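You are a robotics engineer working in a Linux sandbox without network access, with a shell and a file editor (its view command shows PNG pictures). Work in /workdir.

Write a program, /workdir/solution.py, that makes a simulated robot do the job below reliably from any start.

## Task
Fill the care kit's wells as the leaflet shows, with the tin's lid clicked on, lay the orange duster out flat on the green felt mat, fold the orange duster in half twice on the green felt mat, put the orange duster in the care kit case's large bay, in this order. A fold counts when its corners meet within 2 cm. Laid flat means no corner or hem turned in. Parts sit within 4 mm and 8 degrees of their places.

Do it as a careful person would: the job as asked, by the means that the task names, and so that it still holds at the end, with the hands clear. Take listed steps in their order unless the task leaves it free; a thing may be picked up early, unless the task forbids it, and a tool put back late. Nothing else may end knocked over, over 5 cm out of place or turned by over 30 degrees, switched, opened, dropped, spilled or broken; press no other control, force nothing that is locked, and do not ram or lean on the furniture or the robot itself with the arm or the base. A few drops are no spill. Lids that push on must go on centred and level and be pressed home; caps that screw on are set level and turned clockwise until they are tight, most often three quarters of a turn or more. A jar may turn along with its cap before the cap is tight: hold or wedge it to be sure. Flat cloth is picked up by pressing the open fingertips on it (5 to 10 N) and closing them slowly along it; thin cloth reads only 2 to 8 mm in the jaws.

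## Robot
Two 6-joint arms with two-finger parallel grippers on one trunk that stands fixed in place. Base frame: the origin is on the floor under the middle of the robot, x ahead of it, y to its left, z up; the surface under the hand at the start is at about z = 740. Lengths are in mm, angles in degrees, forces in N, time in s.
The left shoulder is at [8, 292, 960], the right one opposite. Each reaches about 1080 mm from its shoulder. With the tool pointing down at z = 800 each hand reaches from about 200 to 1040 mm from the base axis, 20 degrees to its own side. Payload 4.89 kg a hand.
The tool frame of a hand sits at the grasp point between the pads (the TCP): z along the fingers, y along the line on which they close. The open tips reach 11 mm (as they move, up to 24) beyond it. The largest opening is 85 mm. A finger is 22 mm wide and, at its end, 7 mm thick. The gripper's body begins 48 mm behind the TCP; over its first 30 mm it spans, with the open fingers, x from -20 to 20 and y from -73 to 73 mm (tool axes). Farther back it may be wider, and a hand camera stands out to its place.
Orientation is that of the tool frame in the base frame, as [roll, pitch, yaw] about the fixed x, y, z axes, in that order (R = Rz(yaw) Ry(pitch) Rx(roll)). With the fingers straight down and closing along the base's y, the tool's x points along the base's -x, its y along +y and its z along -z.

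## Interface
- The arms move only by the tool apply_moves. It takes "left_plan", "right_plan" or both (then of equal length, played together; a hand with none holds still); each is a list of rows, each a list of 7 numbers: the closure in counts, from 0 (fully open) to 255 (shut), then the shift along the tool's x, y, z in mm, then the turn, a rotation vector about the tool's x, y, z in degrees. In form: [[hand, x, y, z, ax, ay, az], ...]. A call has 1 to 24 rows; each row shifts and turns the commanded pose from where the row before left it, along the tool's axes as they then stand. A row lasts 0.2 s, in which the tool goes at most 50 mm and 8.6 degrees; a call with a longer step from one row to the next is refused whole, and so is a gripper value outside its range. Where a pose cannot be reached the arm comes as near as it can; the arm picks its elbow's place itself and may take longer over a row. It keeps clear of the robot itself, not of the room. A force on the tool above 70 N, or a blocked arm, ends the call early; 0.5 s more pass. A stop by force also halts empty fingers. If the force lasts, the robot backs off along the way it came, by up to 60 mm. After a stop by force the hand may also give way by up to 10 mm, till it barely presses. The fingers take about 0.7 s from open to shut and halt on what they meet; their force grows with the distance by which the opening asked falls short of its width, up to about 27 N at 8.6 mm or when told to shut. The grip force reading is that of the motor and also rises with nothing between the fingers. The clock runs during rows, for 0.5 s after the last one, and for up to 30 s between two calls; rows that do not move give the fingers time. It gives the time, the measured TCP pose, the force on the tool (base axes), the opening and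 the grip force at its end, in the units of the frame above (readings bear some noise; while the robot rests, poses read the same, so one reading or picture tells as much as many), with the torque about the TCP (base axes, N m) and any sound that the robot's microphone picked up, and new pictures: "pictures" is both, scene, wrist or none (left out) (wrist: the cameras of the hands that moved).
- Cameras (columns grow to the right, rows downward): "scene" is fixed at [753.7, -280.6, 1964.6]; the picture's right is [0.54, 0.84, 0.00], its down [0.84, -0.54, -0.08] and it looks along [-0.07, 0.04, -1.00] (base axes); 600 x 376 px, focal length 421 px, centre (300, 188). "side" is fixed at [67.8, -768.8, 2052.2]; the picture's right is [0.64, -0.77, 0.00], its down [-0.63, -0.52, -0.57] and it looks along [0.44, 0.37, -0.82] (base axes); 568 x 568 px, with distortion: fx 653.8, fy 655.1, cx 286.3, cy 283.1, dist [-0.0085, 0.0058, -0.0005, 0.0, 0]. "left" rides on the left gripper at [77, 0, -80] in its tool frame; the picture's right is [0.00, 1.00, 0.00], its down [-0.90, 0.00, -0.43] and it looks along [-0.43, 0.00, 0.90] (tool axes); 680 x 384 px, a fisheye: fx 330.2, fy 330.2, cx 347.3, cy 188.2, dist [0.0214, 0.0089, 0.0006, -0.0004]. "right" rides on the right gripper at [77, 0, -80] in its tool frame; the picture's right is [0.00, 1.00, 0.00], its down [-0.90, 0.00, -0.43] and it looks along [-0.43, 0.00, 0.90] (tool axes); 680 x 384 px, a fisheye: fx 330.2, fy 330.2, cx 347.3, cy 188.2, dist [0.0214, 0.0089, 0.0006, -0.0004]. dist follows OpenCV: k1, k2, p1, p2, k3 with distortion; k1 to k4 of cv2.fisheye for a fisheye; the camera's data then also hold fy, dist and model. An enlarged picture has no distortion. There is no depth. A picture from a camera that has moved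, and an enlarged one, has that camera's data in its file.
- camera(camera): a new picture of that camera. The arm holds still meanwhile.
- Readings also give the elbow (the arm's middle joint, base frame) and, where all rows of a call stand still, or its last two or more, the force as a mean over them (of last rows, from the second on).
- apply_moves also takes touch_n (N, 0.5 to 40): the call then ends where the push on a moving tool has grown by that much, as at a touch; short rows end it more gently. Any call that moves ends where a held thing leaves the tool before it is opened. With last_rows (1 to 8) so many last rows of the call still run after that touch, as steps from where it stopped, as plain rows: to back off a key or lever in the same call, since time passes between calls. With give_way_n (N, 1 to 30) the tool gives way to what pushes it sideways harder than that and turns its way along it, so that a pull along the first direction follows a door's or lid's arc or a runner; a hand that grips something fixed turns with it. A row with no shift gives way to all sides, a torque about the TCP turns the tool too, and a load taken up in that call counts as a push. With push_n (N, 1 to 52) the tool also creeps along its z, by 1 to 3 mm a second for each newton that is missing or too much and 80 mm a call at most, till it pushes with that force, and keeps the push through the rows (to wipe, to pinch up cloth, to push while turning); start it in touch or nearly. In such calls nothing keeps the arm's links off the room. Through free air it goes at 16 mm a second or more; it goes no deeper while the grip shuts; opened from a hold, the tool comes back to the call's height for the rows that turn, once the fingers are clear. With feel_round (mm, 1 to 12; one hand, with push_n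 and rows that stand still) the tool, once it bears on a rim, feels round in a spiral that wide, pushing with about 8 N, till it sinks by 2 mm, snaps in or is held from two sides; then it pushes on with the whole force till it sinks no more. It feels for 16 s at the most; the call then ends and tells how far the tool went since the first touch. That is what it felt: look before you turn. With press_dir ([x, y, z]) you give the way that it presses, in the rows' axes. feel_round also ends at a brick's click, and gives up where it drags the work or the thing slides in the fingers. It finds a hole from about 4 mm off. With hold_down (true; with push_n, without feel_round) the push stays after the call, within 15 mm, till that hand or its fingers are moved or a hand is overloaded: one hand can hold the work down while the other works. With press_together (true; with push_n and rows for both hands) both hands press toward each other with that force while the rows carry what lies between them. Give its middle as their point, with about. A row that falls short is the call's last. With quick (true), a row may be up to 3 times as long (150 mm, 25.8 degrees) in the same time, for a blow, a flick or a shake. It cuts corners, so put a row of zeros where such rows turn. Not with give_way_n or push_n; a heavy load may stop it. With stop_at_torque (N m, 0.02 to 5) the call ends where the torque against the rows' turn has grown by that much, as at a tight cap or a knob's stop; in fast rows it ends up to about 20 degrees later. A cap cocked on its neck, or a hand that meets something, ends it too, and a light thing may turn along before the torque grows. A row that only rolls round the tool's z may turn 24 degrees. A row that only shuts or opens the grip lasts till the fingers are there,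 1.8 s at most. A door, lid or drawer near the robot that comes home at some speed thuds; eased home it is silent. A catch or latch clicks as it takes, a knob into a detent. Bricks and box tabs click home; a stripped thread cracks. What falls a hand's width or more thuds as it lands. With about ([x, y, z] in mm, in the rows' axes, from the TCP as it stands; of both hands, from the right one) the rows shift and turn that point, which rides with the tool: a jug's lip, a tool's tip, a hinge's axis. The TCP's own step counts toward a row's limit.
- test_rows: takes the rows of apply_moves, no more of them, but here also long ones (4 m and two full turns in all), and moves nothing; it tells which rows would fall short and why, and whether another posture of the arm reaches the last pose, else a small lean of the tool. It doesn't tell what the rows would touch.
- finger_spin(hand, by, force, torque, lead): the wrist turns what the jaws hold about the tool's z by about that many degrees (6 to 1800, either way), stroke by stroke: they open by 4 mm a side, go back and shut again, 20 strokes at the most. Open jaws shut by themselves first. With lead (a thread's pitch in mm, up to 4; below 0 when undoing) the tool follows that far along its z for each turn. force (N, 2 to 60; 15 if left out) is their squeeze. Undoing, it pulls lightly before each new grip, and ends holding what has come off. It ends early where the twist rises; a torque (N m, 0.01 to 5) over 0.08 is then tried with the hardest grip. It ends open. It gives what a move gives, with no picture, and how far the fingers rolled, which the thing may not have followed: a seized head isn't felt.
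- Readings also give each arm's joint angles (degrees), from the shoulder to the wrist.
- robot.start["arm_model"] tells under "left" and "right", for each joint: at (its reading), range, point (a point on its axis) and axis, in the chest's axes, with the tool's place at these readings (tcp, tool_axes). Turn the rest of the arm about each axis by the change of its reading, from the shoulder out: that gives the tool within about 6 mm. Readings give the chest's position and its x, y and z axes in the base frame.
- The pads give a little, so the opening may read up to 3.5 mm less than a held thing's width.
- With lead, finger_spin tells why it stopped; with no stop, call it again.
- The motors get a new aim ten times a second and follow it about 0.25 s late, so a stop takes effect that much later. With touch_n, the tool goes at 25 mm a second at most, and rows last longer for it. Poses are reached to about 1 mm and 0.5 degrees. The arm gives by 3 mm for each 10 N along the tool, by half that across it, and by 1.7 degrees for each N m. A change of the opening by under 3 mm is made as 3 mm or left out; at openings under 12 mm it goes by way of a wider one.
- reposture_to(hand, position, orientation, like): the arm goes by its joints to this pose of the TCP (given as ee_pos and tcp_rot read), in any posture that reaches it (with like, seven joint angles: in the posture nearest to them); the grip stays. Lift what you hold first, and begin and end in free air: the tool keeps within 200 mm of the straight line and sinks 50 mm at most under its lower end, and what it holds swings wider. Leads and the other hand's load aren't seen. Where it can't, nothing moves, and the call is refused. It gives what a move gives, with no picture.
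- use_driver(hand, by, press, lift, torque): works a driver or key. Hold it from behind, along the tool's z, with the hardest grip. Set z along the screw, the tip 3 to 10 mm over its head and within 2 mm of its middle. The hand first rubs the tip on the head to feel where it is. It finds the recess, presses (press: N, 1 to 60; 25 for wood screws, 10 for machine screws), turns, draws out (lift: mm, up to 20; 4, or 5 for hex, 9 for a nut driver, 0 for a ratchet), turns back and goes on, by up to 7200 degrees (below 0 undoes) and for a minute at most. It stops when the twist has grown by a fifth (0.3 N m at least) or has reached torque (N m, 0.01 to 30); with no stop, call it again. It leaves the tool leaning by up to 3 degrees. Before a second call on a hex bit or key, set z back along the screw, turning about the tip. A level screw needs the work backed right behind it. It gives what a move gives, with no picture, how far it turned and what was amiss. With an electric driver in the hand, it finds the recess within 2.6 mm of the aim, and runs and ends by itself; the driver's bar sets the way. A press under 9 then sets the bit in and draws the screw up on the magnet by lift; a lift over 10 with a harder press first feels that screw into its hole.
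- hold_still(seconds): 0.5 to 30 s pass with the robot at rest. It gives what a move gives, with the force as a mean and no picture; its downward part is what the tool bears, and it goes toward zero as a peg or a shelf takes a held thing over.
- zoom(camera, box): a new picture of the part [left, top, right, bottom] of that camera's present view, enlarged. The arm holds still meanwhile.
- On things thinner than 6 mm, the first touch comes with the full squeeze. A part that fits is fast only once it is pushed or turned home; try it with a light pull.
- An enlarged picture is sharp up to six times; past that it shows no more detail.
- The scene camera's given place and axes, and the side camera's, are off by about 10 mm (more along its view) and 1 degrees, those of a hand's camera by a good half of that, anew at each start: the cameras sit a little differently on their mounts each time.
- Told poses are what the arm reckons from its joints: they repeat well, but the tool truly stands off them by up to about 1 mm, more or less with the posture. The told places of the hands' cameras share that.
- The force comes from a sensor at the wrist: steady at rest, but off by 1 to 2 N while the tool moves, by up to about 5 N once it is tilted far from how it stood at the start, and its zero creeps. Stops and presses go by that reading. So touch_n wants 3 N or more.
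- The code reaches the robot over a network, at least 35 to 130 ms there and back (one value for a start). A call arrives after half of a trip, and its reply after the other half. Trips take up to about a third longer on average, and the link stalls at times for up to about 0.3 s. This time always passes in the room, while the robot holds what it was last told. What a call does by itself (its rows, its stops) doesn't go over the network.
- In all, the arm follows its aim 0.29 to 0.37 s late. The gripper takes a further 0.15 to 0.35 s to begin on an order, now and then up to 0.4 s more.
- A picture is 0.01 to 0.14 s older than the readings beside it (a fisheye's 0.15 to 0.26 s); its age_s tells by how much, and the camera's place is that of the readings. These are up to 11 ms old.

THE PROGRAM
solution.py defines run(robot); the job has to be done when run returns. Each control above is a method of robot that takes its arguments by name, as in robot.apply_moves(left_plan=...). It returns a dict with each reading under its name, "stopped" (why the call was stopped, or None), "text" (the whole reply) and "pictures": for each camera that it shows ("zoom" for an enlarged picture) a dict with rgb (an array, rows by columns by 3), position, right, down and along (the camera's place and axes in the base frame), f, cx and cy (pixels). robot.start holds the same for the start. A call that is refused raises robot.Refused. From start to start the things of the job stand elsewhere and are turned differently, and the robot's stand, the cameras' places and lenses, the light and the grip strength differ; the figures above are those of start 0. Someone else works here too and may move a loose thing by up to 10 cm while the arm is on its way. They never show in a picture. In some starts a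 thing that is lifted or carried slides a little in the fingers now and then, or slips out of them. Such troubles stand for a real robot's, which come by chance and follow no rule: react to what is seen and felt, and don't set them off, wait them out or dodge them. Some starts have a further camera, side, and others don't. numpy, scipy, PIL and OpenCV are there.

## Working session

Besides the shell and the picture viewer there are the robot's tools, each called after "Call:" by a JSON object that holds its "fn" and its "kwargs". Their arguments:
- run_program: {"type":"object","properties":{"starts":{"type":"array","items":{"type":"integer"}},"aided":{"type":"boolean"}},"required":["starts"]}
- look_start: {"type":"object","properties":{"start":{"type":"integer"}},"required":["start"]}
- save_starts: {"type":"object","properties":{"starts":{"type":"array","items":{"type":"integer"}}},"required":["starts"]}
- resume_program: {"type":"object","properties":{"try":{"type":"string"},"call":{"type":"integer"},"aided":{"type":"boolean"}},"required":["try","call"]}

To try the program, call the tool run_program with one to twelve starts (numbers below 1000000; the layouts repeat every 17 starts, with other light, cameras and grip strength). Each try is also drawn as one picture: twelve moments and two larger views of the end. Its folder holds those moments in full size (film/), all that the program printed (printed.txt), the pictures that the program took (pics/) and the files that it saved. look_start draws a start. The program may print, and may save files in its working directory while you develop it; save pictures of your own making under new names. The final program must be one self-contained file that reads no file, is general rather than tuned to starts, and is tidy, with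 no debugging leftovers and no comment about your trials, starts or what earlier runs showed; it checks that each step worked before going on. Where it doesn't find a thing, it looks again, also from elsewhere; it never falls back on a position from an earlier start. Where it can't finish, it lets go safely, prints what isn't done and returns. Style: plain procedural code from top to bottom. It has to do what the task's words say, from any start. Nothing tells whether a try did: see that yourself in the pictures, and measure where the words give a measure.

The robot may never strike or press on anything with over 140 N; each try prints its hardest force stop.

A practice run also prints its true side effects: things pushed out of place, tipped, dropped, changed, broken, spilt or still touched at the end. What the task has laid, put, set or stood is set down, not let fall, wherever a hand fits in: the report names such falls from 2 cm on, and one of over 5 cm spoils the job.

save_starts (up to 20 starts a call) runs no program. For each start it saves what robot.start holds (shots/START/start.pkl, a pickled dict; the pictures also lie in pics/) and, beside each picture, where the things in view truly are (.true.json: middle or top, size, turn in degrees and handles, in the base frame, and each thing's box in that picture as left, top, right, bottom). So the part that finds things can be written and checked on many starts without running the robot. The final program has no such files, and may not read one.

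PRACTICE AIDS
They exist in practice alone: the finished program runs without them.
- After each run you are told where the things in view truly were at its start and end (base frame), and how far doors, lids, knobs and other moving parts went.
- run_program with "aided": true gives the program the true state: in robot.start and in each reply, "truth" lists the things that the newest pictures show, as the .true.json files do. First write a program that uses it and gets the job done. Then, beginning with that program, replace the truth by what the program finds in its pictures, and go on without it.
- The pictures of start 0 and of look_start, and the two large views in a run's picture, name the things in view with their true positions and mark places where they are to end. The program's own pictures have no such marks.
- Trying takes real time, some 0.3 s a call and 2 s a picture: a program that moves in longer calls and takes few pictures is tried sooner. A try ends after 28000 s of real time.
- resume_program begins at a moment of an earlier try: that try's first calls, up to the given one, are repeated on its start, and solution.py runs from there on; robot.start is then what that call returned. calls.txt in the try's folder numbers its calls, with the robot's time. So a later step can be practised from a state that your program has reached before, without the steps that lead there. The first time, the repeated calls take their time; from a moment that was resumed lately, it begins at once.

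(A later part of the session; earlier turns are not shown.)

```bash
cd /workdir/dev; cat p6_cloth.py p8_fold.py p9_main.py z4.py f1.py dbg.py
```

```text
# ---------------------------------------------------------------- handling the duster

def pinch_pose(hand, spot, yaw, wanted=0, opening=45):
    """The pose with both fingertips on this spot, pitched as wanted or as the arm needs; None where it can't reach."""
    for pitch in sorted(range(-40, 29, 2), key=lambda pitch: abs(pitch - wanted)):
        axes = down(yaw, pitch)
        tips = at_height(spot, MAT_TOP + 2 + 11 * abs(np.sin(np.radians(pitch)))) + np.clip(pitch / 2, -6, 6) * heading(yaw)
        point = tips - tip_length(opening) * axes[:, 2]
        if slack(hand, point + 30 * UP, axes) > 12:
            return (point, axes, pitch) if clearance(tips, axes, opening, W["in the way"]) > 4 else None
    return None


def work_jaws(hands, openings, anchor=None, **options):
    """Takes the jaws through these openings. The finger that lies toward the anchor stays where it is."""
    plans = {}
    for hand in hands:
        toward = np.zeros(3) if anchor is None else vec(0, np.sign(anchor @ W["aim"][hand][1][:, 1]), 0)
        plans[hand + "_plan"] = [[counts(after), *(toward * (before - after) / 2).tolist(), 0, 0, 0]
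                                 for before, after in zip(openings, openings[1:])]
    W["reply"] = W["robot"].apply_moves(**plans, **options)
    for hand in hands:
        W["grip"][hand], W["aim"][hand] = counts(openings[-1]), pose(hand)


def lift(hands, by, **options):
    points = {hand: W["aim"][hand][0] + by * UP for hand in hands}
    glide({hand: [(point, leant(hand, point, W["aim"][hand][1], 6))] for hand, point in points.items()}, **options)
    W["aim"].update({hand: pose(hand) for hand in hands})


def touch_down(hands, depth=24):
    for hand in hands:
        shift(hand, -depth * UP, step=4, touch_n=4)


def gather(hands, opening, anchor, newtons):
    """Presses the open fingertips down and closes them slowly along the cloth. Tells whether each hand has some."""
    touch_down(hands)
    note("down", *[(W["reply"][hand + "_torque"], force(hand), pose(hand)[0][2].round(1)) for hand in hands])
    for _ in range(3):
        work_jaws(hands, (opening, opening, *np.arange(opening, 11, -6), 0, 0, 0, 0), anchor, push_n=newtons)
        if not W["reply"]["stopped"]:
            break
        note("gather stopped")
        opening = max(gap(hand) for hand in hands)
    note("gathered", *[(hand, (pose(hand)[0] - W["mat"]).round().tolist(), round(lean_of(pose(hand)[1]))) for hand in hands])
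    lift(hands, 10, step=4)
    return all(gap(hand) > 0.7 for hand in hands)


def pinch(grips, anchor=None, opening=45):
    """Pinches up the cloth's top layer, at a spot, yaw and pitch for each hand. Tells whether each hand has cloth."""
    ways = {}
    for hand, (spot, yaw, pitch) in grips.items():
        W["grip"][hand] = counts(opening)
        point, axes, _ = pinch_pose(hand, spot, yaw, pitch, opening)
        high = at_height(point, 880)
        ways[hand] = [(high, reaching(hand, high, yaw, pitch)), (point + 30 * UP, axes), (point + 12 * UP, axes)]
    return not glide(ways, step=40, within=10) and gather(grips, opening, anchor, 7)


def catch(grips, outward, opening, roll):
    """Takes all the layers at an edge, at a point, yaw and pitch for each hand. Tells whether each hand has cloth.

    The inner finger pins the cloth, and the outer one, rolled down onto the mat, sweeps the edge up against it."""
    ways = {}
    for hand, (edge, yaw, pitch) in grips.items():
        W["grip"][hand] = counts(opening)
        axes = spin(np.cross(UP, outward), roll) @ down(yaw, pitch)
        point = at_height(edge - (opening / 2 - 6) * outward, MAT_TOP + 4) - tip_length(opening) * axes[:, 2]
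        high = point + 130 * UP - 30 * heading(yaw)
        ways[hand] = [(high, leant(hand, high, axes)), (point + 50 * UP, leant(hand, point + 50 * UP, axes, 6)), (point + 13 * UP, axes)]
    return not glide(ways, within=10) and gather(grips, opening, -outward, 9)


def let_go(hands, opening=45):
    """Opens the jaws and draws the hands back off the cloth."""
    work_jaws(hands, np.linspace(0, opening, 4))
    ways = {}
    for hand in hands:
        point, axes = W["aim"][hand]
        ways[hand] = [(point - 30 * axes[:, 2] + up * UP, axes) for up in (0, 40)]
    glide(ways, step=20)
    W["aim"].update({hand: pose(hand) for hand in hands})


def pair_of_hands():
    """The point between the two hands and how far apart they are."""
    left, right = (pose(hand)[0] for hand in HANDS)
    return (left + right) / 2, np.linalg.norm((left - right)[:2])


def link_hands(yaw):
    """Notes how the hands stand in a pair across the heading yaw, so that they can be moved as one."""
    middle = pair_of_hands()[0]
    W["link"] = {hand: (spin(UP, -yaw) @ (pose(hand)[0] - middle), spin(UP, -yaw) @ pose(hand)[1]) for hand in HANDS}
    return middle


def pair_pose(hand, middle, yaw, tilt):
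    """A hand's pose in the pair when that stands across the heading yaw, the fingertips swung toward it by tilt."""
    turn = spin(heading(yaw + 90), -tilt) @ spin(UP, yaw)
    return middle + turn @ W["link"][hand][0], turn @ W["link"][hand][1]


def together(ways, **options):
    """Moves the pair of hands with its middle through the ways: a point, a yaw and a tilt each."""
    poses = {hand: [pair_pose(hand, *way) for way in ways] for hand in HANDS}
    return glide({hand: [(point, leant(hand, point, axes)) for point, axes in poses[hand]] for hand in HANDS},
                 within=25, **options)


def sweep(hand, points, yaw, pitch=0.0, **options):
    return glide({hand: [(point, reaching(hand, point, yaw, pitch)) for point in points]}, within=25, **options)


def move_duster_aside():
    """Peels the heap off the parts that it may cover, and lays it on the mat's far right quarter."""
    heap, W["in the way"] = W["duster"], obstacles()
    outside = heap[~on_mat(heap, -10)]
    covered = (outside if len(outside) > 30 else heap).mean(0)
    inset = MAT_HALF - np.abs(heap - W["mat"])[:, :2].max(1)
    depth = np.array([np.sum(np.linalg.norm(heap - cell, axis=1) < 22) for cell in heap]) / 95
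    merit = np.minimum(inset, 75) + 150 * np.minimum(depth, 0.95) - 0.3 * np.linalg.norm(heap - covered, axis=1)
    for spot in heap[np.argsort(-merit)]:
        yaws = azimuth("right", spot) + vec(0, 30, -30, 60, -60, 90)
        yaws = [yaw for yaw in yaws if pinch_pose("right", spot, yaw, 0, 62)]
        if yaws:
            break
    else:
        return
    park("left", spot)
    pinch({"right": (spot, yaws[0], 0)}, opening=50)
    sweep("right", [at_height(spot, 800), at_height(covered, 880), at_height(covered, 1090)], yaws[0], step=20)
    sweep("right", [beside_mat(-110, -40, 1090), beside_mat(-60, -40, 930), beside_mat(110, -40, 790)], yaws[0], step=35)
    set_jaws("right", 50)
    rise("right")


# ---------------------------------------------------------------- folding the duster and putting it away

def side_toward(corners, course):
    """The middle of the side that faces this heading, its outward direction, and the middle of the side across from it."""
    middles = (corners + np.roll(corners, -1, 0)) / 2
    side = np.argmax(middles @ heading(course))
    return middles[side], unit(np.cross(corners[(side + 1) % 4] - corners[side], UP)), middles[side - 2]


def fold_first(corners):
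    """Lifts the duster by the line that halves it, and lays the two hanging halves down on each other."""
    for course in (90, 130, 50):
        left, _, right = side_toward(corners, course)
        yaw = bearing(left - right) - 90
        grips = pair_grips([left - 14 * heading(yaw + 90), right + 14 * heading(yaw + 90)], yaw)
        if grips:
            break
    if not grips or not pinch(grips):
        return let_go(HANDS)
    middle = link_hands(yaw)

    def stage(back, z, tilt):
        return beside_mat(-127, 8, z) + back * heading(20), 20, tilt

    if (together([(at_height(middle, 800), yaw, 0), (at_height(middle, 900), yaw, 0), stage(190, 900, 15)], step=20, rest=3)
            or together([stage(160, 872, 20), stage(40, 785, 35), stage(0, 772, 35)], step=15, rest=1)):
        return bring_back(HANDS)
    let_go(HANDS, 20)


def lift_end(corners, opening, roll):
    """Takes the doubled duster by its left end. Tells whether the hand at the open corner has both layers."""
    end, outward, _ = side_toward(corners, 110)
    yaw, half = bearing(-outward), side_lengths(corners).min() / 2 - 17
    grips = {hand: (end + SIDE[hand] * half * heading(yaw + 90), yaw - 90 * SIDE[hand], 9) for hand in HANDS}
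    if catch(grips, outward, opening, roll):
        middle = link_hands(yaw)
        note("caught", take("left")); cl()
        together([(middle - 35 * outward + 70 * UP, yaw, 0)], step=15, rest=1)
        note("peeled", take("left")); cl()
        if gap("left") > 2.5:
            return middle, outward
        together([(middle - 3 * UP, yaw, 0)], step=15)
    work_jaws(HANDS, np.linspace(0, opening, 6), -outward)
    lift(HANDS, 60, step=20)
    return None


def fold_second(middle, outward, held):
    """Lays the lower half of the lifted duster on the mat, and doubles the upper half back over it."""
    yaw, hanging = bearing(-outward), DUSTER - held

    def stage(ahead, up):
        return beside_mat(ahead, 50, MAT_TOP + tip_length(0) + up), 0, 0

    if (together([(middle - 70 * outward + (hanging + 10) * UP, yaw / 2, 0), stage(-175, hanging + 26)], step=25, rest=4)
            or together([stage(-111, hanging - 19), stage(14, hanging - 144)], step=15, rest=2)):
        return bring_back(HANDS)
    seen = outline_of([take(hand) for hand in HANDS], W["mat"] + 3 * UP)
    end = np.clip(np.percentile(seen[0][:, 0], 8) - W["mat"][0], -185, -120) if seen else -152
    note("half", end, take("right")); cl()
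    radius = DUSTER / 2 - held
    together([stage(end + 135 - ahead * radius, up * radius + 8) for ahead, up in ((0.25, 0.72), (0.62, 0.4), (0.92, 0.04))], step=12, rest=1)
    note("laid", take("right")); cl()
    work_jaws(HANDS, np.linspace(0, held + 6, 6), heading(0))
    note("opened", take("right")); cl()
    lift(HANDS, 60, step=20)


def put_in_bay(corners):
    """Takes the folded duster by its last fold, and lays it into the large bay."""
    edge, outward, _ = side_toward(corners, 0)
    bay = case_point(*BAY[:2], FLOOR)
    course = min(W["case"][3] + vec(0, 180), key=lambda course: heading(course) @ (bay - W["base"]["right"]))
    last = nearest_yaw("right", bay, W["case"][3] - 90, 360)
    last = last if abs(last - azimuth("right", bay)) < 155 else nearest_yaw("right", bay, last)
    first = min(bearing(outward) + vec(-90, 90), key=lambda yaw: abs(yaw - last))

    def stage(tips, yaw, tilt=0):
        axes = leant("right", tips + tip_length(0) * UP, spin(heading(course + 90), tilt) @ down(yaw))
        return tips - tip_length(0) * axes[:, 2], axes

    def lay(*ways):
        return {"right": [stage(bay + ahead * heading(course) + up * UP, last, tilt) for ahead, up, tilt in ways]}

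    park("left")
    if not catch({"right": (edge, first, 0)}, outward, 22, 0):
        return let_go(["right"], 24)
    peel = [stage(edge - inward * outward + up * UP, first) for inward, up in ((40, 45), (105, 115), (105, 230))]
    if glide({"right": peel}, step=15) or glide(lay((-66, 230, 0), (-66, 140, 0)), step=25, rest=3):
        return bring_back(["right"])
    note("over bay", take("right")); cl()
    glide(lay((-52, 105, 10), (0, 55, 25), (50, 24, 30), (56, 16, 30)), step=12, rest=1)
    note("in bay", take("right")); cl()
    let_go(["right"], 20)


def duster_at_case():
    """The outline of what lies of the duster in or about the case, or None."""
    bay = case_point(*BAY[:2], FLOOR + 6)
    rise("right", 960)
    seen = outline_of([look("right", at_height(bay, 960), azimuth("right", bay) + turn) for turn in (-40, 40)], bay)
    note("bay", take("right")); cl("end")
    return seen[0] if seen and area(seen[0]) > 3000 else None


def lies_in_bay(outline):
    """Whether this is the outline of the folded duster, spread out and wholly within the bay's walls."""
    local = ((outline - W["case"][:3]) @ spin(UP, W["case"][3]))[:, :2] - BAY[:2]
    note("in bay?", np.abs(local).max(0) - BAY[2:], np.ptp(local, axis=0), area(outline) / 135 ** 2)
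    return (np.abs(local) < vec(*BAY[2:]) + 8).all() and np.ptp(local, axis=0).min() > 110


def take_back(outline):
    """Brings a duster that has come down badly in or about the case back to the mat."""
    cells = grid(outline.mean(0), 150, 10.0).reshape(-1, 3)
    depths = np.array([cv2.pointPolygonTest(np.float32(outline[:, :2]), tuple(cell[:2]), True) for cell in cells])
    for index, turn in itertools.product(np.argsort(-depths)[:np.sum(depths > 12)], (0, 90)):
        spot, yaw = cells[index], nearest_yaw("right", cells[index], W["case"][3] + turn)
        if grounded(spot)[2] < TABLE + FLOOR + 4 and pinch_pose("right", spot, yaw):
            pinch({"right": (spot, yaw, 0)})
            return bring_back(["right"])


def fold_and_stow():
    """Lays the duster flat, folds it twice and puts it away. What comes out badly is opened and done again."""
    for _ in range(TRIES):
        fold_first(lay_flat())
        corners, sides, astray = measure_duster()
        if astray > 11 or sides[0] < 128 or sides[1] > 146 or sides[2] < 260 or sides[3] > 286:
            continue
        fold_second(corners)
        rise("right")
        if not fit_case(look_into_case(0)):
            find_case()
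        corners, sides, astray = measure_duster()
        if astray > 11 or sides[0] < 125 or sides[3] > 152:
            continue
        put_in_bay(corners)
        outline = duster_at_case()
        if outline is not None and lies_in_bay(outline):
            return
        if outline is not None:
            take_back(outline)
    raise Unfinished("the duster doesn't get folded and put away")


# ---------------------------------------------------------------- the job

def find_things(robot):
    """Finds the mat and the case, and fits the hand cameras' mounts to them."""
    find_mat(robot)
    park("right")
    calibrate("left")
    park("left")
    pictures = calibrate("right")
    find_case()
    sights = [("mat", picture) for picture in pictures] + [("case", look_into_case(turn)) for turn in (0, -90, 90)]
    fit_outlines(sights, (7, 4, 2, 2), remount=True)
ROUNDS=9; TRIES=1; FROM='020_start2'
import os
def variant():
    for k in range(100):
        try:
            os.mkdir(f'/workdir/dev/var/{k}'); return k
        except FileExistsError: pass
VARIANTS=[(60,2.3)]
def run(robot):
    dbegin(robot); log('wall',time.strftime('%X'))
    try:
        W.update(pickle.load(open(f'/workdir/runs/{FROM}/views.pkl','rb'))[-1]['W']); W['missed']=[]; W['mat place']=vec(*W['mat'],0)
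        opening,roll=VARIANTS[variant()]; log(opening,roll)
        got=lift_end(measure_duster()[0],opening,roll)
        if got: fold_second(*got,opening-6)
        corners=measure_duster()[0]
    except Exception:
        import traceback; log(traceback.format_exc())
    log('wall',time.strftime('%X'))
ROUNDS=9; TRIES=2
def run(robot):
    dbegin(robot); log('wall',time.strftime('%X'))
    try:
        find_things(robot)
        for name in SHAPES: fill(name)
        log('KIT DONE',time.strftime('%X'), W['robot'].n, W['reply']['clock'])
        pickle.dump({k:v for k,v in W.items() if k in('mount','gain','case','filled','parts','clicks','tin','mat','mat place')},open('state.pkl','wb'))
        fold_and_stow()
        log('ALL DONE')
    except Unfinished as e: log('UNFINISHED',e)
    except Exception:
        import traceback; log(traceback.format_exc())
    finally: pickle.dump(W.get('keep'),open('keep.pkl','wb'))
    log('wall',time.strftime('%X'))


# ---- debug helpers
import time, pickle, json
from PIL import Image
T0=time.time()
LOG=open('log.txt','w')
def log(*a): print(*a,file=LOG,flush=True)
class Spy:
    def __init__(s,robot): s.r=robot; s.start=robot.start; s.Refused=robot.Refused; s.n=0; keep(robot.start)
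    def __getattr__(s,name):
        f=getattr(s.r,name)
        def g(**k):
            r=f(**k); s.n+=1; keep(r); return r
        return g
def truth(name): return W['truth'][name]
def keep(r):
    for t in r.get('truth') or []: W.setdefault('truth',{})[t['name']]=t
def dbegin(robot):
    if 'arm_model' not in robot.start: robot.start['arm_model']=pickle.load(open('/workdir/shots/0/start.pkl','rb'))['arm_model']
    begin(Spy(robot))
    W['wide']={c:dict(p,camera=c) for c,p in robot.start['pictures'].items() if c not in HANDS and c!='zoom'}
def save(tag,im):
    W['nsave']=W.get('nsave',0)+1
    Image.fromarray(im).save(f"d{W['nsave']:02d}_{tag}.png")
def enlarge(camera, centre, half):
    whole = W["wide"][camera]
    pixels = project(whole, grid(centre, half, 2 * half).reshape(-1, 3))
    rows, columns = whole["rgb"].shape[:2]
    low, high = np.maximum(pixels.min(0), 0), np.minimum(pixels.max(0), (columns, rows))
    return take(camera, [*low, *high])
def snap(cam,tag,box=None):
    p=take(cam,box); save(tag,p['rgb']); return p
def topview(tag,cam='scene',half=260):
    c=np.array(truth('green felt mat')['top'])
    p=enlarge(cam,c,half)
    if cam!='scene': save(tag,p['rgb']); return p
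    im=sample(p['rgb'],project(p,grid(c,half,1.25)))[::-1,::-1].copy()
    t=truth('orange duster')
    for i,k in enumerate(t['own_corners']):
        q=on_level(p,project(p,k),c[2])
        u,v=(half-(q[1]-c[1]))/1.25,(half-(q[0]-c[0]))/1.25
        cv2.putText(im,str(i),(int(u)-4,int(v)+4),0,0.4,(0,0,255),1)
    save(tag,im); return p
def st(tag=''):
    r=W['reply']
    log(f"[{time.time()-T0:.0f}s/{r['clock']} #{W['robot'].n}] {tag}", (r['stopped'] or '')[:60], *[f"{h[0]}: {np.round(pose(h)[0],1)} gap {gap(h)} F {force(h)}" for h in HANDS])
def cl(tag=''):
    t=truth('orange duster'); c=np.array(t['own_corners'])
    log('   cloth',tag,c.astype(int).tolist(),'open',t['lies_open'],'top',t['top_z'],'sides',np.round(np.linalg.norm(c-np.roll(c,-1,0),axis=1)))
    return c
FULL=dict(tin='beeswax tin',lid='beeswax tin lid',brush='buffing brush',slicker='edge slicker',eraser='suede eraser',dauber='wool dauber',dye='leather dye bottle',oil='leather oil bottle')
np.set_printoptions(suppress=True,linewidth=200,precision=1)
def note(tag,*a):
    o=[]
    for x in a:
        if isinstance(x,dict): save(tag.replace(' ','')+('_'+a[0][:8] if isinstance(a[0],str) else ''),x['rgb']); W.setdefault('keep',[]).append((tag,str(a[0])[:9],{k:v for k,v in x.items() if k not in('likeness','evidence','fingers')},{k:W.get(k) for k in('case','hold','mount','gain','mat')},list(W['filled']),pose(x['camera']) if x['camera'] in HANDS else None))
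        elif isinstance(x,np.ndarray) and x.ndim==3 and x.dtype==np.uint8: save(tag.replace(' ',''),x)
        else: o.append(round(float(x),2) if isinstance(x,(float,np.floating)) else x)
    r=W['reply']; t=W.get('truth',{}).get(FULL.get(a[0]) if a and isinstance(a[0],str) else None)
    log(f"[{time.time()-T0:.0f}/{r['clock']:.0f} #{W['robot'].n}]",tag,*o,'|',(r['stopped'] or '')[:50],'| gap',gap('left'),gap('right'),*(['| true',t['centre'],t['yaw'],t['tilt']] if t and tag in('survey','inspect','hover','filled','hold','close','LOST','fallen','picked fallen') else []))
def show(pictures,outline,creased):
    cells,covered,slope,inner=W['dbg']
    im=top_view(pictures,cells,lambda p:p['rgb'][...,0])[0]
    rgb=np.dstack([top_view(pictures,cells,lambda p:colours(p)[...,k])[0] for k in range(3)])
    im=np.clip(rgb*255,0,255).astype(np.uint8).copy()
    def px(p): q=(np.array(p,float)-cells[0,0])/CELL; return (int(round(q[1])),int(round(q[0])))
    W.setdefault('missed',[]); m=pinch_places(outline,creased)[0]
    hm,side,grips=best_hem(outline,creased)
    for spot,yaw,_ in (grips or {}).values(): cv2.line(im,px(spot+22*heading(yaw+90)),px(spot-22*heading(yaw+90)),(0,255,255),2)
    for p,c in zip(outline,creased): cv2.circle(im,px(p),0,(255,255,255))
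    t=W.get('truth',{}).get('orange duster')
    if t:
        for k in t['own_corners']: cv2.circle(im,px(k),3,(0,0,255),1)
    im=im[::-1,::-1].copy()
    for i in range(len(m)):
        if m[i]>0.15 and m[i]>=m[np.arange(i-8,i+9)%len(m)].max():
            u,v=px(outline[i]); cv2.putText(im,f'{m[i]:.1f}',(im.shape[1]-u,im.shape[0]-v),0,0.45,(255,255,0),1)
    if t: cv2.putText(im,f"{t['lies_open']} a{area(outline)/270**2:.2f} h{hm:.1f} e{fit_corners(outline)[1]:.0f}",(5,330),0,0.6,(255,255,255),2)
    if W.get('offline'): return im
    save('top',im)
    W.setdefault('views',[]).append(dict(pictures=[{k:v for k,v in p.items() if k not in('likeness','evidence','fingers')} for p in pictures],truth=t,W={k:W.get(k) for k in('case','mount','gain','mat')}))
    pickle.dump(W['views'],open('views.pkl','wb'))
    if t: cl()
def cl(tag=''):
    t=truth('orange duster'); c=np.array(t['own_corners'])
    log('   cloth',tag,(c-W['mat']).astype(int).tolist(),'open',t['lies_open'],'top',t['top_z']-742,'sides',np.round(np.linalg.norm(c-np.roll(c,-1,0),axis=1)),'diag',np.round(np.linalg.norm(c[:2]-c[2:],axis=1)))
    return c
```

```bash
cd /workdir/dev; cat p7_flat.py; cat old/p8_v2.py | sed -n 1,80p
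```

```text
# ---------------------------------------------------------------- laying the duster flat

DUSTER, CELL, STEP = 270.0, 1.5, 3.0


def redness(picture):
    rgb = colours(picture)
    return (rgb[..., 0] - rgb[..., 1]) / (rgb.sum(-1) + 0.15)


def outline_of(pictures, centre):
    """The duster's outline, counter-clockwise at even steps, and how creased it is just inside each point."""
    cells = grid(centre, (255, 300), CELL)
    views = [top_view([picture], cells, redness) for picture in pictures]
    palest, reddest = np.min([np.where(seen, value, 2) for value, seen in views], 0), np.max([value for value, _ in views], 0)
    orange = np.where(in_case(cells, 25), reddest > 0.165, (palest > np.where(on_table(cells, 4), 0.06, 0.165)) & (palest < 2))
    labels, count = ndimage.label(ndimage.binary_opening(orange & on_table(cells, -15), iterations=2))
    if not count:
        return None
    covered = ndimage.binary_fill_holes(labels == 1 + np.argmax(np.bincount(labels.ravel())[1:]))
    border = max(cv2.findContours(covered.astype(np.uint8), cv2.RETR_EXTERNAL, cv2.CHAIN_APPROX_NONE)[0], key=len)[:, 0]
    points = ndimage.gaussian_filter1d(cells[border[:, 1], border[:, 0]], 1, axis=0, mode="wrap")
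    points = points if area(points) > 0 else points[::-1]
    along = np.concatenate([[0], np.cumsum(np.linalg.norm(np.diff(points, axis=0), axis=1))])
    points = np.column_stack([np.interp(np.arange(0, along[-1], STEP), along, column) for column in points.T])
    shade = [top_view([picture], cells, lambda picture: np.log(colours(picture)[..., 0] + 0.05))[0] for picture in pictures]
    inner = ndimage.binary_erosion(covered, iterations=4)
    slope = np.max([ndimage.gaussian_gradient_magnitude(one, 1) * ndimage.binary_erosion(seen, iterations=4)
                    for one, (_, seen) in zip(shade, views)], 0)
    creased = cv2.blur(np.clip(slope / 0.02 - 0.5, 0, 1) * inner, (41, 41)) / (cv2.blur(1.0 * inner, (41, 41)) + 1e-3)
    W['dbg'] = (cells, covered, slope, inner)
    return points, sample(creased.astype(np.float32), ((points - cells[0, 0]) / CELL)[:, 1::-1])


def area(points):
    return np.cross(points, np.roll(points, -1, 0))[:, 2].sum() / 2


def view_duster():
    """Looks down on the mat with both hands. Returns the duster's outline and its creases."""
    middle, span = pair_of_hands()
    points = {hand: at_height(middle + (pose(hand)[0] - middle) * max(1, 240 / span), max(CRUISE, pose(hand)[0][2]))
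              for hand in HANDS}
    glide({hand: [(point, reaching(hand, point, yaw_of(hand)))] for hand, point in points.items()}, within=25)
    W["grip"].update(left=0.0, right=0.0)
    for ahead, left in ((-125, 0), (-60, 60), (-170, -40)):
        points = {hand: beside_mat(ahead, left + SIDE[hand] * 115, 1050) for hand in HANDS}
        glide({hand: [(point, reaching(hand, point, 0))] for hand, point in points.items()}, rest=1)
        pictures = [take(hand) for hand in HANDS]
        found = outline_of(pictures, beside_mat(0, 30, MAT_TOP + 3))
        if found is not None and area(found[0]) > 6000:
            show(pictures, *found)
            return found
    raise Unfinished("the duster isn't found")


def directions(vectors):
    return vectors / np.maximum(np.linalg.norm(vectors, axis=-1, keepdims=True), 1e-9)


def bends(outline, leg):
    """The inner angle at each point of the outline, over legs of so many steps, and the direction that halves it."""
    back, ahead = (directions(np.roll(outline, steps, 0) - outline) for steps in (leg, -leg))
    angle = np.degrees(np.arctan2(np.cross(ahead, back)[:, 2], np.sum(ahead * back, 1))) % 360
    return angle, np.cross(UP, directions(ahead - back))


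def pinch_places(outline, creased):
    """For each point of the outline: how much it looks like a corner of one layer, where to pinch it, and the yaw."""
    angle, inward = bends(outline, 14)
    merit = (1 - np.minimum(creased, 0.7)) / (1 + ((angle - 90) / 26) ** 2) / (1 + ((bends(outline, 6)[0] - 95) / 35) ** 2)
    spots = outline + inward * np.clip(12 + 21 / np.tan(np.radians(angle[:, None] / 2)), 12, 46)
    return merit, spots, np.degrees(np.arctan2(inward[:, 1], inward[:, 0]))


def hindrance(spots):
    """What speaks against pinching at these spots: the mat's edge, the table's, the case, or a miss there before."""
    missed = sum(np.linalg.norm((spots - miss)[..., :2], axis=-1) < 25 for miss in W["missed"])
    return -0.3 * ~on_mat(spots, -5) - 5 * ~on_table(spots, 24) - 5 * in_case(spots, 35) - missed


def reachable_yaw(hand, spot, yaw, later=0.0):
    """The yaw nearest to this one, either way round, at which the hand can pinch here and later turn by so much."""
    middle = azimuth(hand, spot)
    for change in (0, 180, -180, 15, -15, 30, -30):
        turned = middle + wrap(yaw - middle) + change
        if max(abs(turned - middle), abs(turned + later - middle)) < 160 and pinch_pose(hand, spot, turned):
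            return turned
    return None


def pair_grips(spots, yaw, pitch=0):
    """The grips of two hands at these spots, closing along the heading yaw; None where the arms can't take them.

    Where there is room, the right hand's camera is turned toward the left hand, away from the case."""
    for sides in ((1, 1), (1, -1)):
        grips, room = {}, np.linalg.norm(spots[0] - spots[1]) - 70 * (sides[1] > 0)
        for hand, spot, side in zip(HANDS, spots, sides):
            grips[hand] = (spot, yaw - 90 * side, pitch * side * SIDE[hand])
            found = pinch_pose(hand, *grips[hand])
            if found is None or abs(grips[hand][1] - azimuth(hand, found[0])) > 168:
                room = -999
                break
            room += 200 * np.sin(np.radians(found[2])) * side * SIDE[hand]
        if room > 150:
            return grips
    return None


def best_hem(outline, creased):
    """The straight stretch of the outline that is most like a whole hem: its merit, its inward direction and the grips."""
    corners, count, choices = pinch_places(outline, creased)[0], len(outline), []
    inner = np.tan(np.radians(np.clip(bends(outline, 14)[0], 45, 89.9)))
    inset = np.round(np.clip(13 + 45 / inner, 13, 42) / STEP).astype(int)
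    for steps in range(48, min(104, count // 2)):
        indices = (np.arange(count)[:, None] + np.arange(steps + 1)) % count
        first, last = indices[:, 0], indices[:, -1]
        chord = outline[last] - outline
        astray = np.abs(np.cross(directions(chord)[:, None], outline[indices] - outline[:, None])[..., 2]).max(1)
        inward = np.cross(UP, directions(outline[indices[:, -9]] - outline[indices[:, 8]]))
        spots = outline[np.column_stack([first + inset, last - inset[last]]) % count] + 31 * inward[:, None]
        merit = (corners + corners[last] - astray / 50 - creased[indices].mean(1) + hindrance(spots).sum(1)
                 - np.minimum(np.abs(np.linalg.norm(chord, axis=1) - 266) / 90, 0.6))
        fit = np.linalg.norm(spots[:, 1] - spots[:, 0], axis=1) > 90
        choices += [(merit[index], inward[index], spots[index]) for index in np.flatnonzero(fit)]
    for merit, inward, spots in sorted(choices, key=lambda choice: -choice[0])[:800]:
        for ordered in (spots, spots[::-1]):
            line = ordered[0] - ordered[1]
            yaw = wrap(bearing(line) - 90)
            grips = abs(yaw) < 97 and pair_grips(ordered, yaw, 12 * (np.linalg.norm(line) < 160))
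            if grips:
                return merit, inward, grips
    return -9, None, None


def over_mat(*ways):
    return [(beside_mat(ahead, 35, z), 0, 0) for ahead, z in ways]


def bring_back(hands):
    """Draws the duster onto the mat and lets it go there, after a move that was cut short."""
    note("BRING BACK")
    lift(hands, 1060 - W["aim"][hands[0]][0][2])
    for ahead, z in ((-150, 1060), (60, 790)):
        points = {hand: beside_mat(ahead, 35 + 80 * SIDE[hand] * (len(hands) - 1), z) for hand in hands}
        glide({hand: [(point, reaching(hand, point, yaw_of(hand)))] for hand, point in points.items()}, within=25)
    let_go(hands)


def lay_by_hem(inward, grips):
    """Lifts the duster by a hem, pulls that taut, and draws each face over the mat in turn, which opens the other hem.

    Then it lets the held hem hang over the table's edge and slides the duster in, which opens that one too."""
    if not pinch(grips, inward):
        W["missed"] += [grip[0] for grip in grips.values()]
        return let_go(HANDS)
    yaw, span = grips["left"][1] + 90, pair_of_hands()[1]
    middle = at_height(link_hands(yaw), 860) + 40 * inward
    ways = [(middle, yaw, 0), (at_height((middle + beside_mat(-100, 35, 0)) / 2, 1020), 0.7 * yaw, 0), *over_mat((-110, 1060))]
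    if together(ways, step=35):
        return bring_back(HANDS)
    glide({hand: [(W["aim"][hand][0] + SIDE[hand] * vec(0, 330 - span, 0) / 2, W["aim"][hand][1])] for hand in HANDS},
          step=4, touch_n=3.5)
    taut = pair_of_hands()[1] - 6
    W["link"] = {hand: (vec(0, SIDE[hand] * taut / 2, 0), W["link"][hand][1]) for hand in HANDS}
    note("stretch", yaw, inward @ heading(yaw), span, taut)
    for ways in (over_mat((-265, 1060), (-265, 880)), over_mat((-200, 870), (100, 880), (170, 960), (180, 1040), (180, 1040)),
                 over_mat((-50, 810), (-200, 785), (-255, 770))):
        if together(ways, step=35):
            return bring_back(HANDS)
    let_go(HANDS)
    outline = view_duster()[0]
    slide(outline, vec(W["mat"][0] + 95 - np.percentile(outline[:, 0], 85), 0, 0))


def slide(outline, travel):
    """Presses on the duster's two leading corners and slides it along the mat."""
    course = 90 * np.round(bearing(travel) / 90)
    outward = [heading(course + turn) for turn in (45, -45)]
    spots = [outline[np.argmax(outline @ way)] - 30 * way for way in outward]
    line = spots[0] - spots[1]
    if np.linalg.norm(line) < 130:
        return
    poses = {}
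    for hand, spot in zip(HANDS, spots if line @ (-0.5, 1, 0) > 0 else spots[::-1]):
        W["grip"][hand] = counts(12)
        axes = max((leant(hand, at_height(end, 775), down(0), 32) for end in (spot, spot + travel)), key=lean_of)
        point = at_height(spot, MAT_TOP + 2 + 11 * np.sin(np.radians(lean_of(axes)))) - tip_length(12) * axes[:, 2]
        poses[hand] = [(point + up * UP, axes) for up in (90, 14)]
    if not glide(poses, within=10):
        touch_down(HANDS)
        glide({hand: [W["aim"][hand], (W["aim"][hand][0] + travel, W["aim"][hand][1])] for hand in HANDS}, step=10, push_n=5)
        note("slid", travel, force("left"), force("right"), pose("left")[0] - W["mat"], pose("right")[0] - W["mat"])
    lift(HANDS, 70, step=25)


def lay_by_corner(outline, creased):
    """Lifts the duster by its likeliest corner, so that it falls out of its folds, and draws it over the mat."""
    merits, spots, yaws = pinch_places(outline, creased)
    ways = [beside_mat(*way) for way in ((-265, 170, 1110), (-265, 170, 830), (-190, 125, 795), (55, -25, 785), (65, -30, 770))]
    hands = HANDS if np.linalg.norm((ways[0] - W["base"]["left"])[:2]) < 400 else HANDS[::-1]
    for index, hand in itertools.product(np.argsort(-merits - hindrance(spots)), hands):
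        spot, yaw = spots[index], reachable_yaw(hand, spots[index], yaws[index])
        if yaw is not None:
            break
    note("corner", hand, merits[index])
    park(other(hand), spot)
    if not pinch({hand: (spot, yaw, 0)}):
        W["missed"].append(spot)
        return let_go([hand])
    inward, middle = heading(yaws[index]), azimuth(hand, W["mat"])
    course = middle + np.clip(wrap(-30 + yaw - yaws[index] - middle), -140, 140)
    if (sweep(hand, [at_height(spot + 30 * inward, 880), at_height(spot + 40 * inward, 1110)], yaw, step=35)
            or sweep(hand, ways[:1], course, rest=2) or sweep(hand, ways[1:], course, step=35)):
        return bring_back([hand])
    let_go([hand])


def fit_corners(outline):
    """The corners of the four-sided figure that fits the outline, and how far the outline strays from it."""
    box = cv2.boxPoints(cv2.minAreaRect(outline[:, :2].astype(np.float32)))
    corners = np.column_stack([box, np.full(4, outline[0, 2])])
    corners = corners if area(corners) > 0 else corners[::-1]
    for _ in range(3):
        sides = directions(np.roll(corners, -1, 0) - corners)
        offsets = np.cross(sides[:, None], outline - corners[:, None])[..., 2]
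        lines = []
        for side in range(4):
            own = outline[np.abs(offsets).argmin(0) == side, :2]
            if len(own) < 5:
                return corners, 99.0
            dx, dy, x, y = cv2.fitLine(own.astype(np.float32), cv2.DIST_HUBER, 2, 0.01, 0.01).ravel()
            lines.append(np.cross((x, y, 1), (x + dx, y + dy, 1)))
        crossings = np.cross(np.roll(lines, 1, 0), lines)
        corners[:, :2] = crossings[:, :2] / (crossings[:, 2:] + 1e-9)
    missing = np.linalg.norm(outline - corners[:, None], axis=2).min(1)
    return corners, max(np.abs(offsets).min(0).max(), missing.max())


def side_lengths(corners):
    return np.linalg.norm(np.roll(corners, -1, 0) - corners, axis=1)


def measure_duster():
    """The duster's corners, its sides from the shortest to the longest, and how far it is from four-sided."""
    corners, astray = fit_corners(view_duster()[0])
    note("measured", np.sort(side_lengths(corners)), astray)
    return corners, np.sort(side_lengths(corners)), astray


def lay_flat():
    """Works the duster till it lies open on the mat. Returns its corners."""
    W["missed"], W["in the way"], shares = [], obstacles(), []
    for _ in range(ROUNDS):
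        outline, creased = view_duster()
        corners, astray = fit_corners(outline)
        share, missed = area(outline) / DUSTER ** 2, len(W["missed"])
        note("flat?", share, side_lengths(corners), astray)
        if astray < 11 and side_lengths(corners).min() > DUSTER - 14:
            if on_mat(corners, 2).all():
                return corners
            slide(outline, (beside_mat(-35, 25, 0) - corners.mean(0)) * (1, 1, 0))
            continue
        merit, inward, grips = best_hem(outline, creased)
        note("hem", merit)
        stuck = len(shares) > 2 and share < min(max(shares[:-2]) + 0.03, 0.6)
        if share > 0.3 and merit > -0.9 and not stuck and (shares or share > 0.45):
            lay_by_hem(inward, grips)
            shares.append(share)
        else:
            lay_by_corner(outline, creased)
            shares = [0.0]
        W["missed"] = W["missed"] if len(W["missed"]) > missed else []
    view_duster()
    raise Unfinished("the duster doesn't come to lie flat")


# ---------------------------------------------------------------- folding the duster and putting it away

def side_toward(corners, course):
    """The middle of the side that faces this heading, its outward direction, and the middle of the side across from it."""
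    middles = (corners + np.roll(corners, -1, 0)) / 2
    side = np.argmax(middles @ heading(course))
    return middles[side], unit(np.cross(corners[(side + 1) % 4] - corners[side], UP)), middles[side - 2]


def fold_first(corners):
    """Lifts the duster by the line that halves it, and lays the two hanging halves down on each other."""
    for course in (90, 130, 50):
        left, _, right = side_toward(corners, course)
        yaw = bearing(left - right) - 90
        grips = pair_grips([left - 14 * heading(yaw + 90), right + 14 * heading(yaw + 90)], yaw)
        if grips:
            break
    if not grips or not pinch(grips):
        return let_go(HANDS)
    middle = link_hands(yaw)

    def stage(back, z, tilt):
        return beside_mat(-127, 8, z) + back * heading(20), 20, tilt

    if (together([(at_height(middle, 800), yaw, 0), (at_height(middle, 900), yaw, 0), stage(190, 900, 15)], step=20, rest=3)
            or together([stage(160, 872, 20), stage(40, 785, 35), stage(0, 772, 35)], step=15, rest=1)):
        return bring_back(HANDS)
    let_go(HANDS, 20)


def fold_second(corners):
    """Lifts the doubled duster by one end, lays its lower half on the mat, and doubles the upper half back over it."""
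    end, outward, _ = side_toward(corners, 110)
    yaw, half = bearing(-outward), side_lengths(corners).min() / 2 - 14
    grips = {hand: (end + SIDE[hand] * half * heading(yaw + 90), yaw - 90 * SIDE[hand], 9) for hand in HANDS}
    if not catch(grips, outward, 34, 2):
        return let_go(HANDS)
    middle = link_hands(yaw)

    def stage(ahead, up):
        return beside_mat(ahead, 70, MAT_TOP + tip_length(0) + up), 0, 0

    if (together([(middle - 50 * outward + 100 * UP, yaw, 0), (middle - 70 * outward + 255 * UP, yaw / 2, 0), stage(0, 270)], step=25, rest=4)
            or together([stage(-64, 225), stage(-189, 100)], step=15, rest=2)):
        return bring_back(HANDS)
    seen = outline_of([take(hand) for hand in HANDS])
    free_end = np.clip(np.percentile(seen[0][:, 0], 92) - W["mat"][0], -60, 10) if seen else -24
    note("half", free_end, take("right")); cl()
    together([stage(free_end - 116, 92), stage(free_end - 78, 56), stage(free_end - 54, 24), stage(free_end - 50, 14)], step=12, rest=1)
    work_jaws(HANDS, (0, 28, 28), -heading(0))
    wipe = (vec(40, 0, -2), vec(55, 0, 10), vec(55, 0, 50))
    glide({hand: [(W["aim"][hand][0] + by, W["aim"][hand][1]) for by in wipe] for hand in HANDS}, step=10, within=25)


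def put_in_bay(corners):
    """Takes the folded duster by its open side, and lays it into the large bay."""
    edge, outward, _ = side_toward(corners, 90)
    along = np.cross(outward, UP)
    edge = edge + OFF * along
    bay = case_point(*BAY[:2], FLOOR)
    course = min(W["case"][3] + vec(0, 180), key=lambda course: heading(course) @ (bay - W["base"]["right"]))
    facing = course + 180 * FLIP
    turn = 90 if heading(facing + 90) @ heading(W["case"][3] + 90) < 0 else -90
    first, last = bearing(outward) + turn, facing + turn
    bay = bay + OFF * heading(facing - 90)

    def stage(tips, yaw, toward, tilt):
        axes = leant("right", tips + tip_length(0) * UP, spin(np.cross(UP, toward), tilt) @ down(yaw))
        return tips - tip_length(0) * axes[:, 2], axes

    def lay(*ways):
        return {"right": [stage(bay + ahead * heading(course) + up * UP, last, heading(course), tilt) for ahead, up, tilt in ways]}

    park("left")
    if not catch({"right": (edge, first, 0)}, outward, OPEN, 4):
        return let_go(["right"])
    held = OPEN - 6
    glide({"right": [stage(edge - (held + 20) * outward + 35 * UP, first, outward, 0)]}, step=12, rest=1)
```

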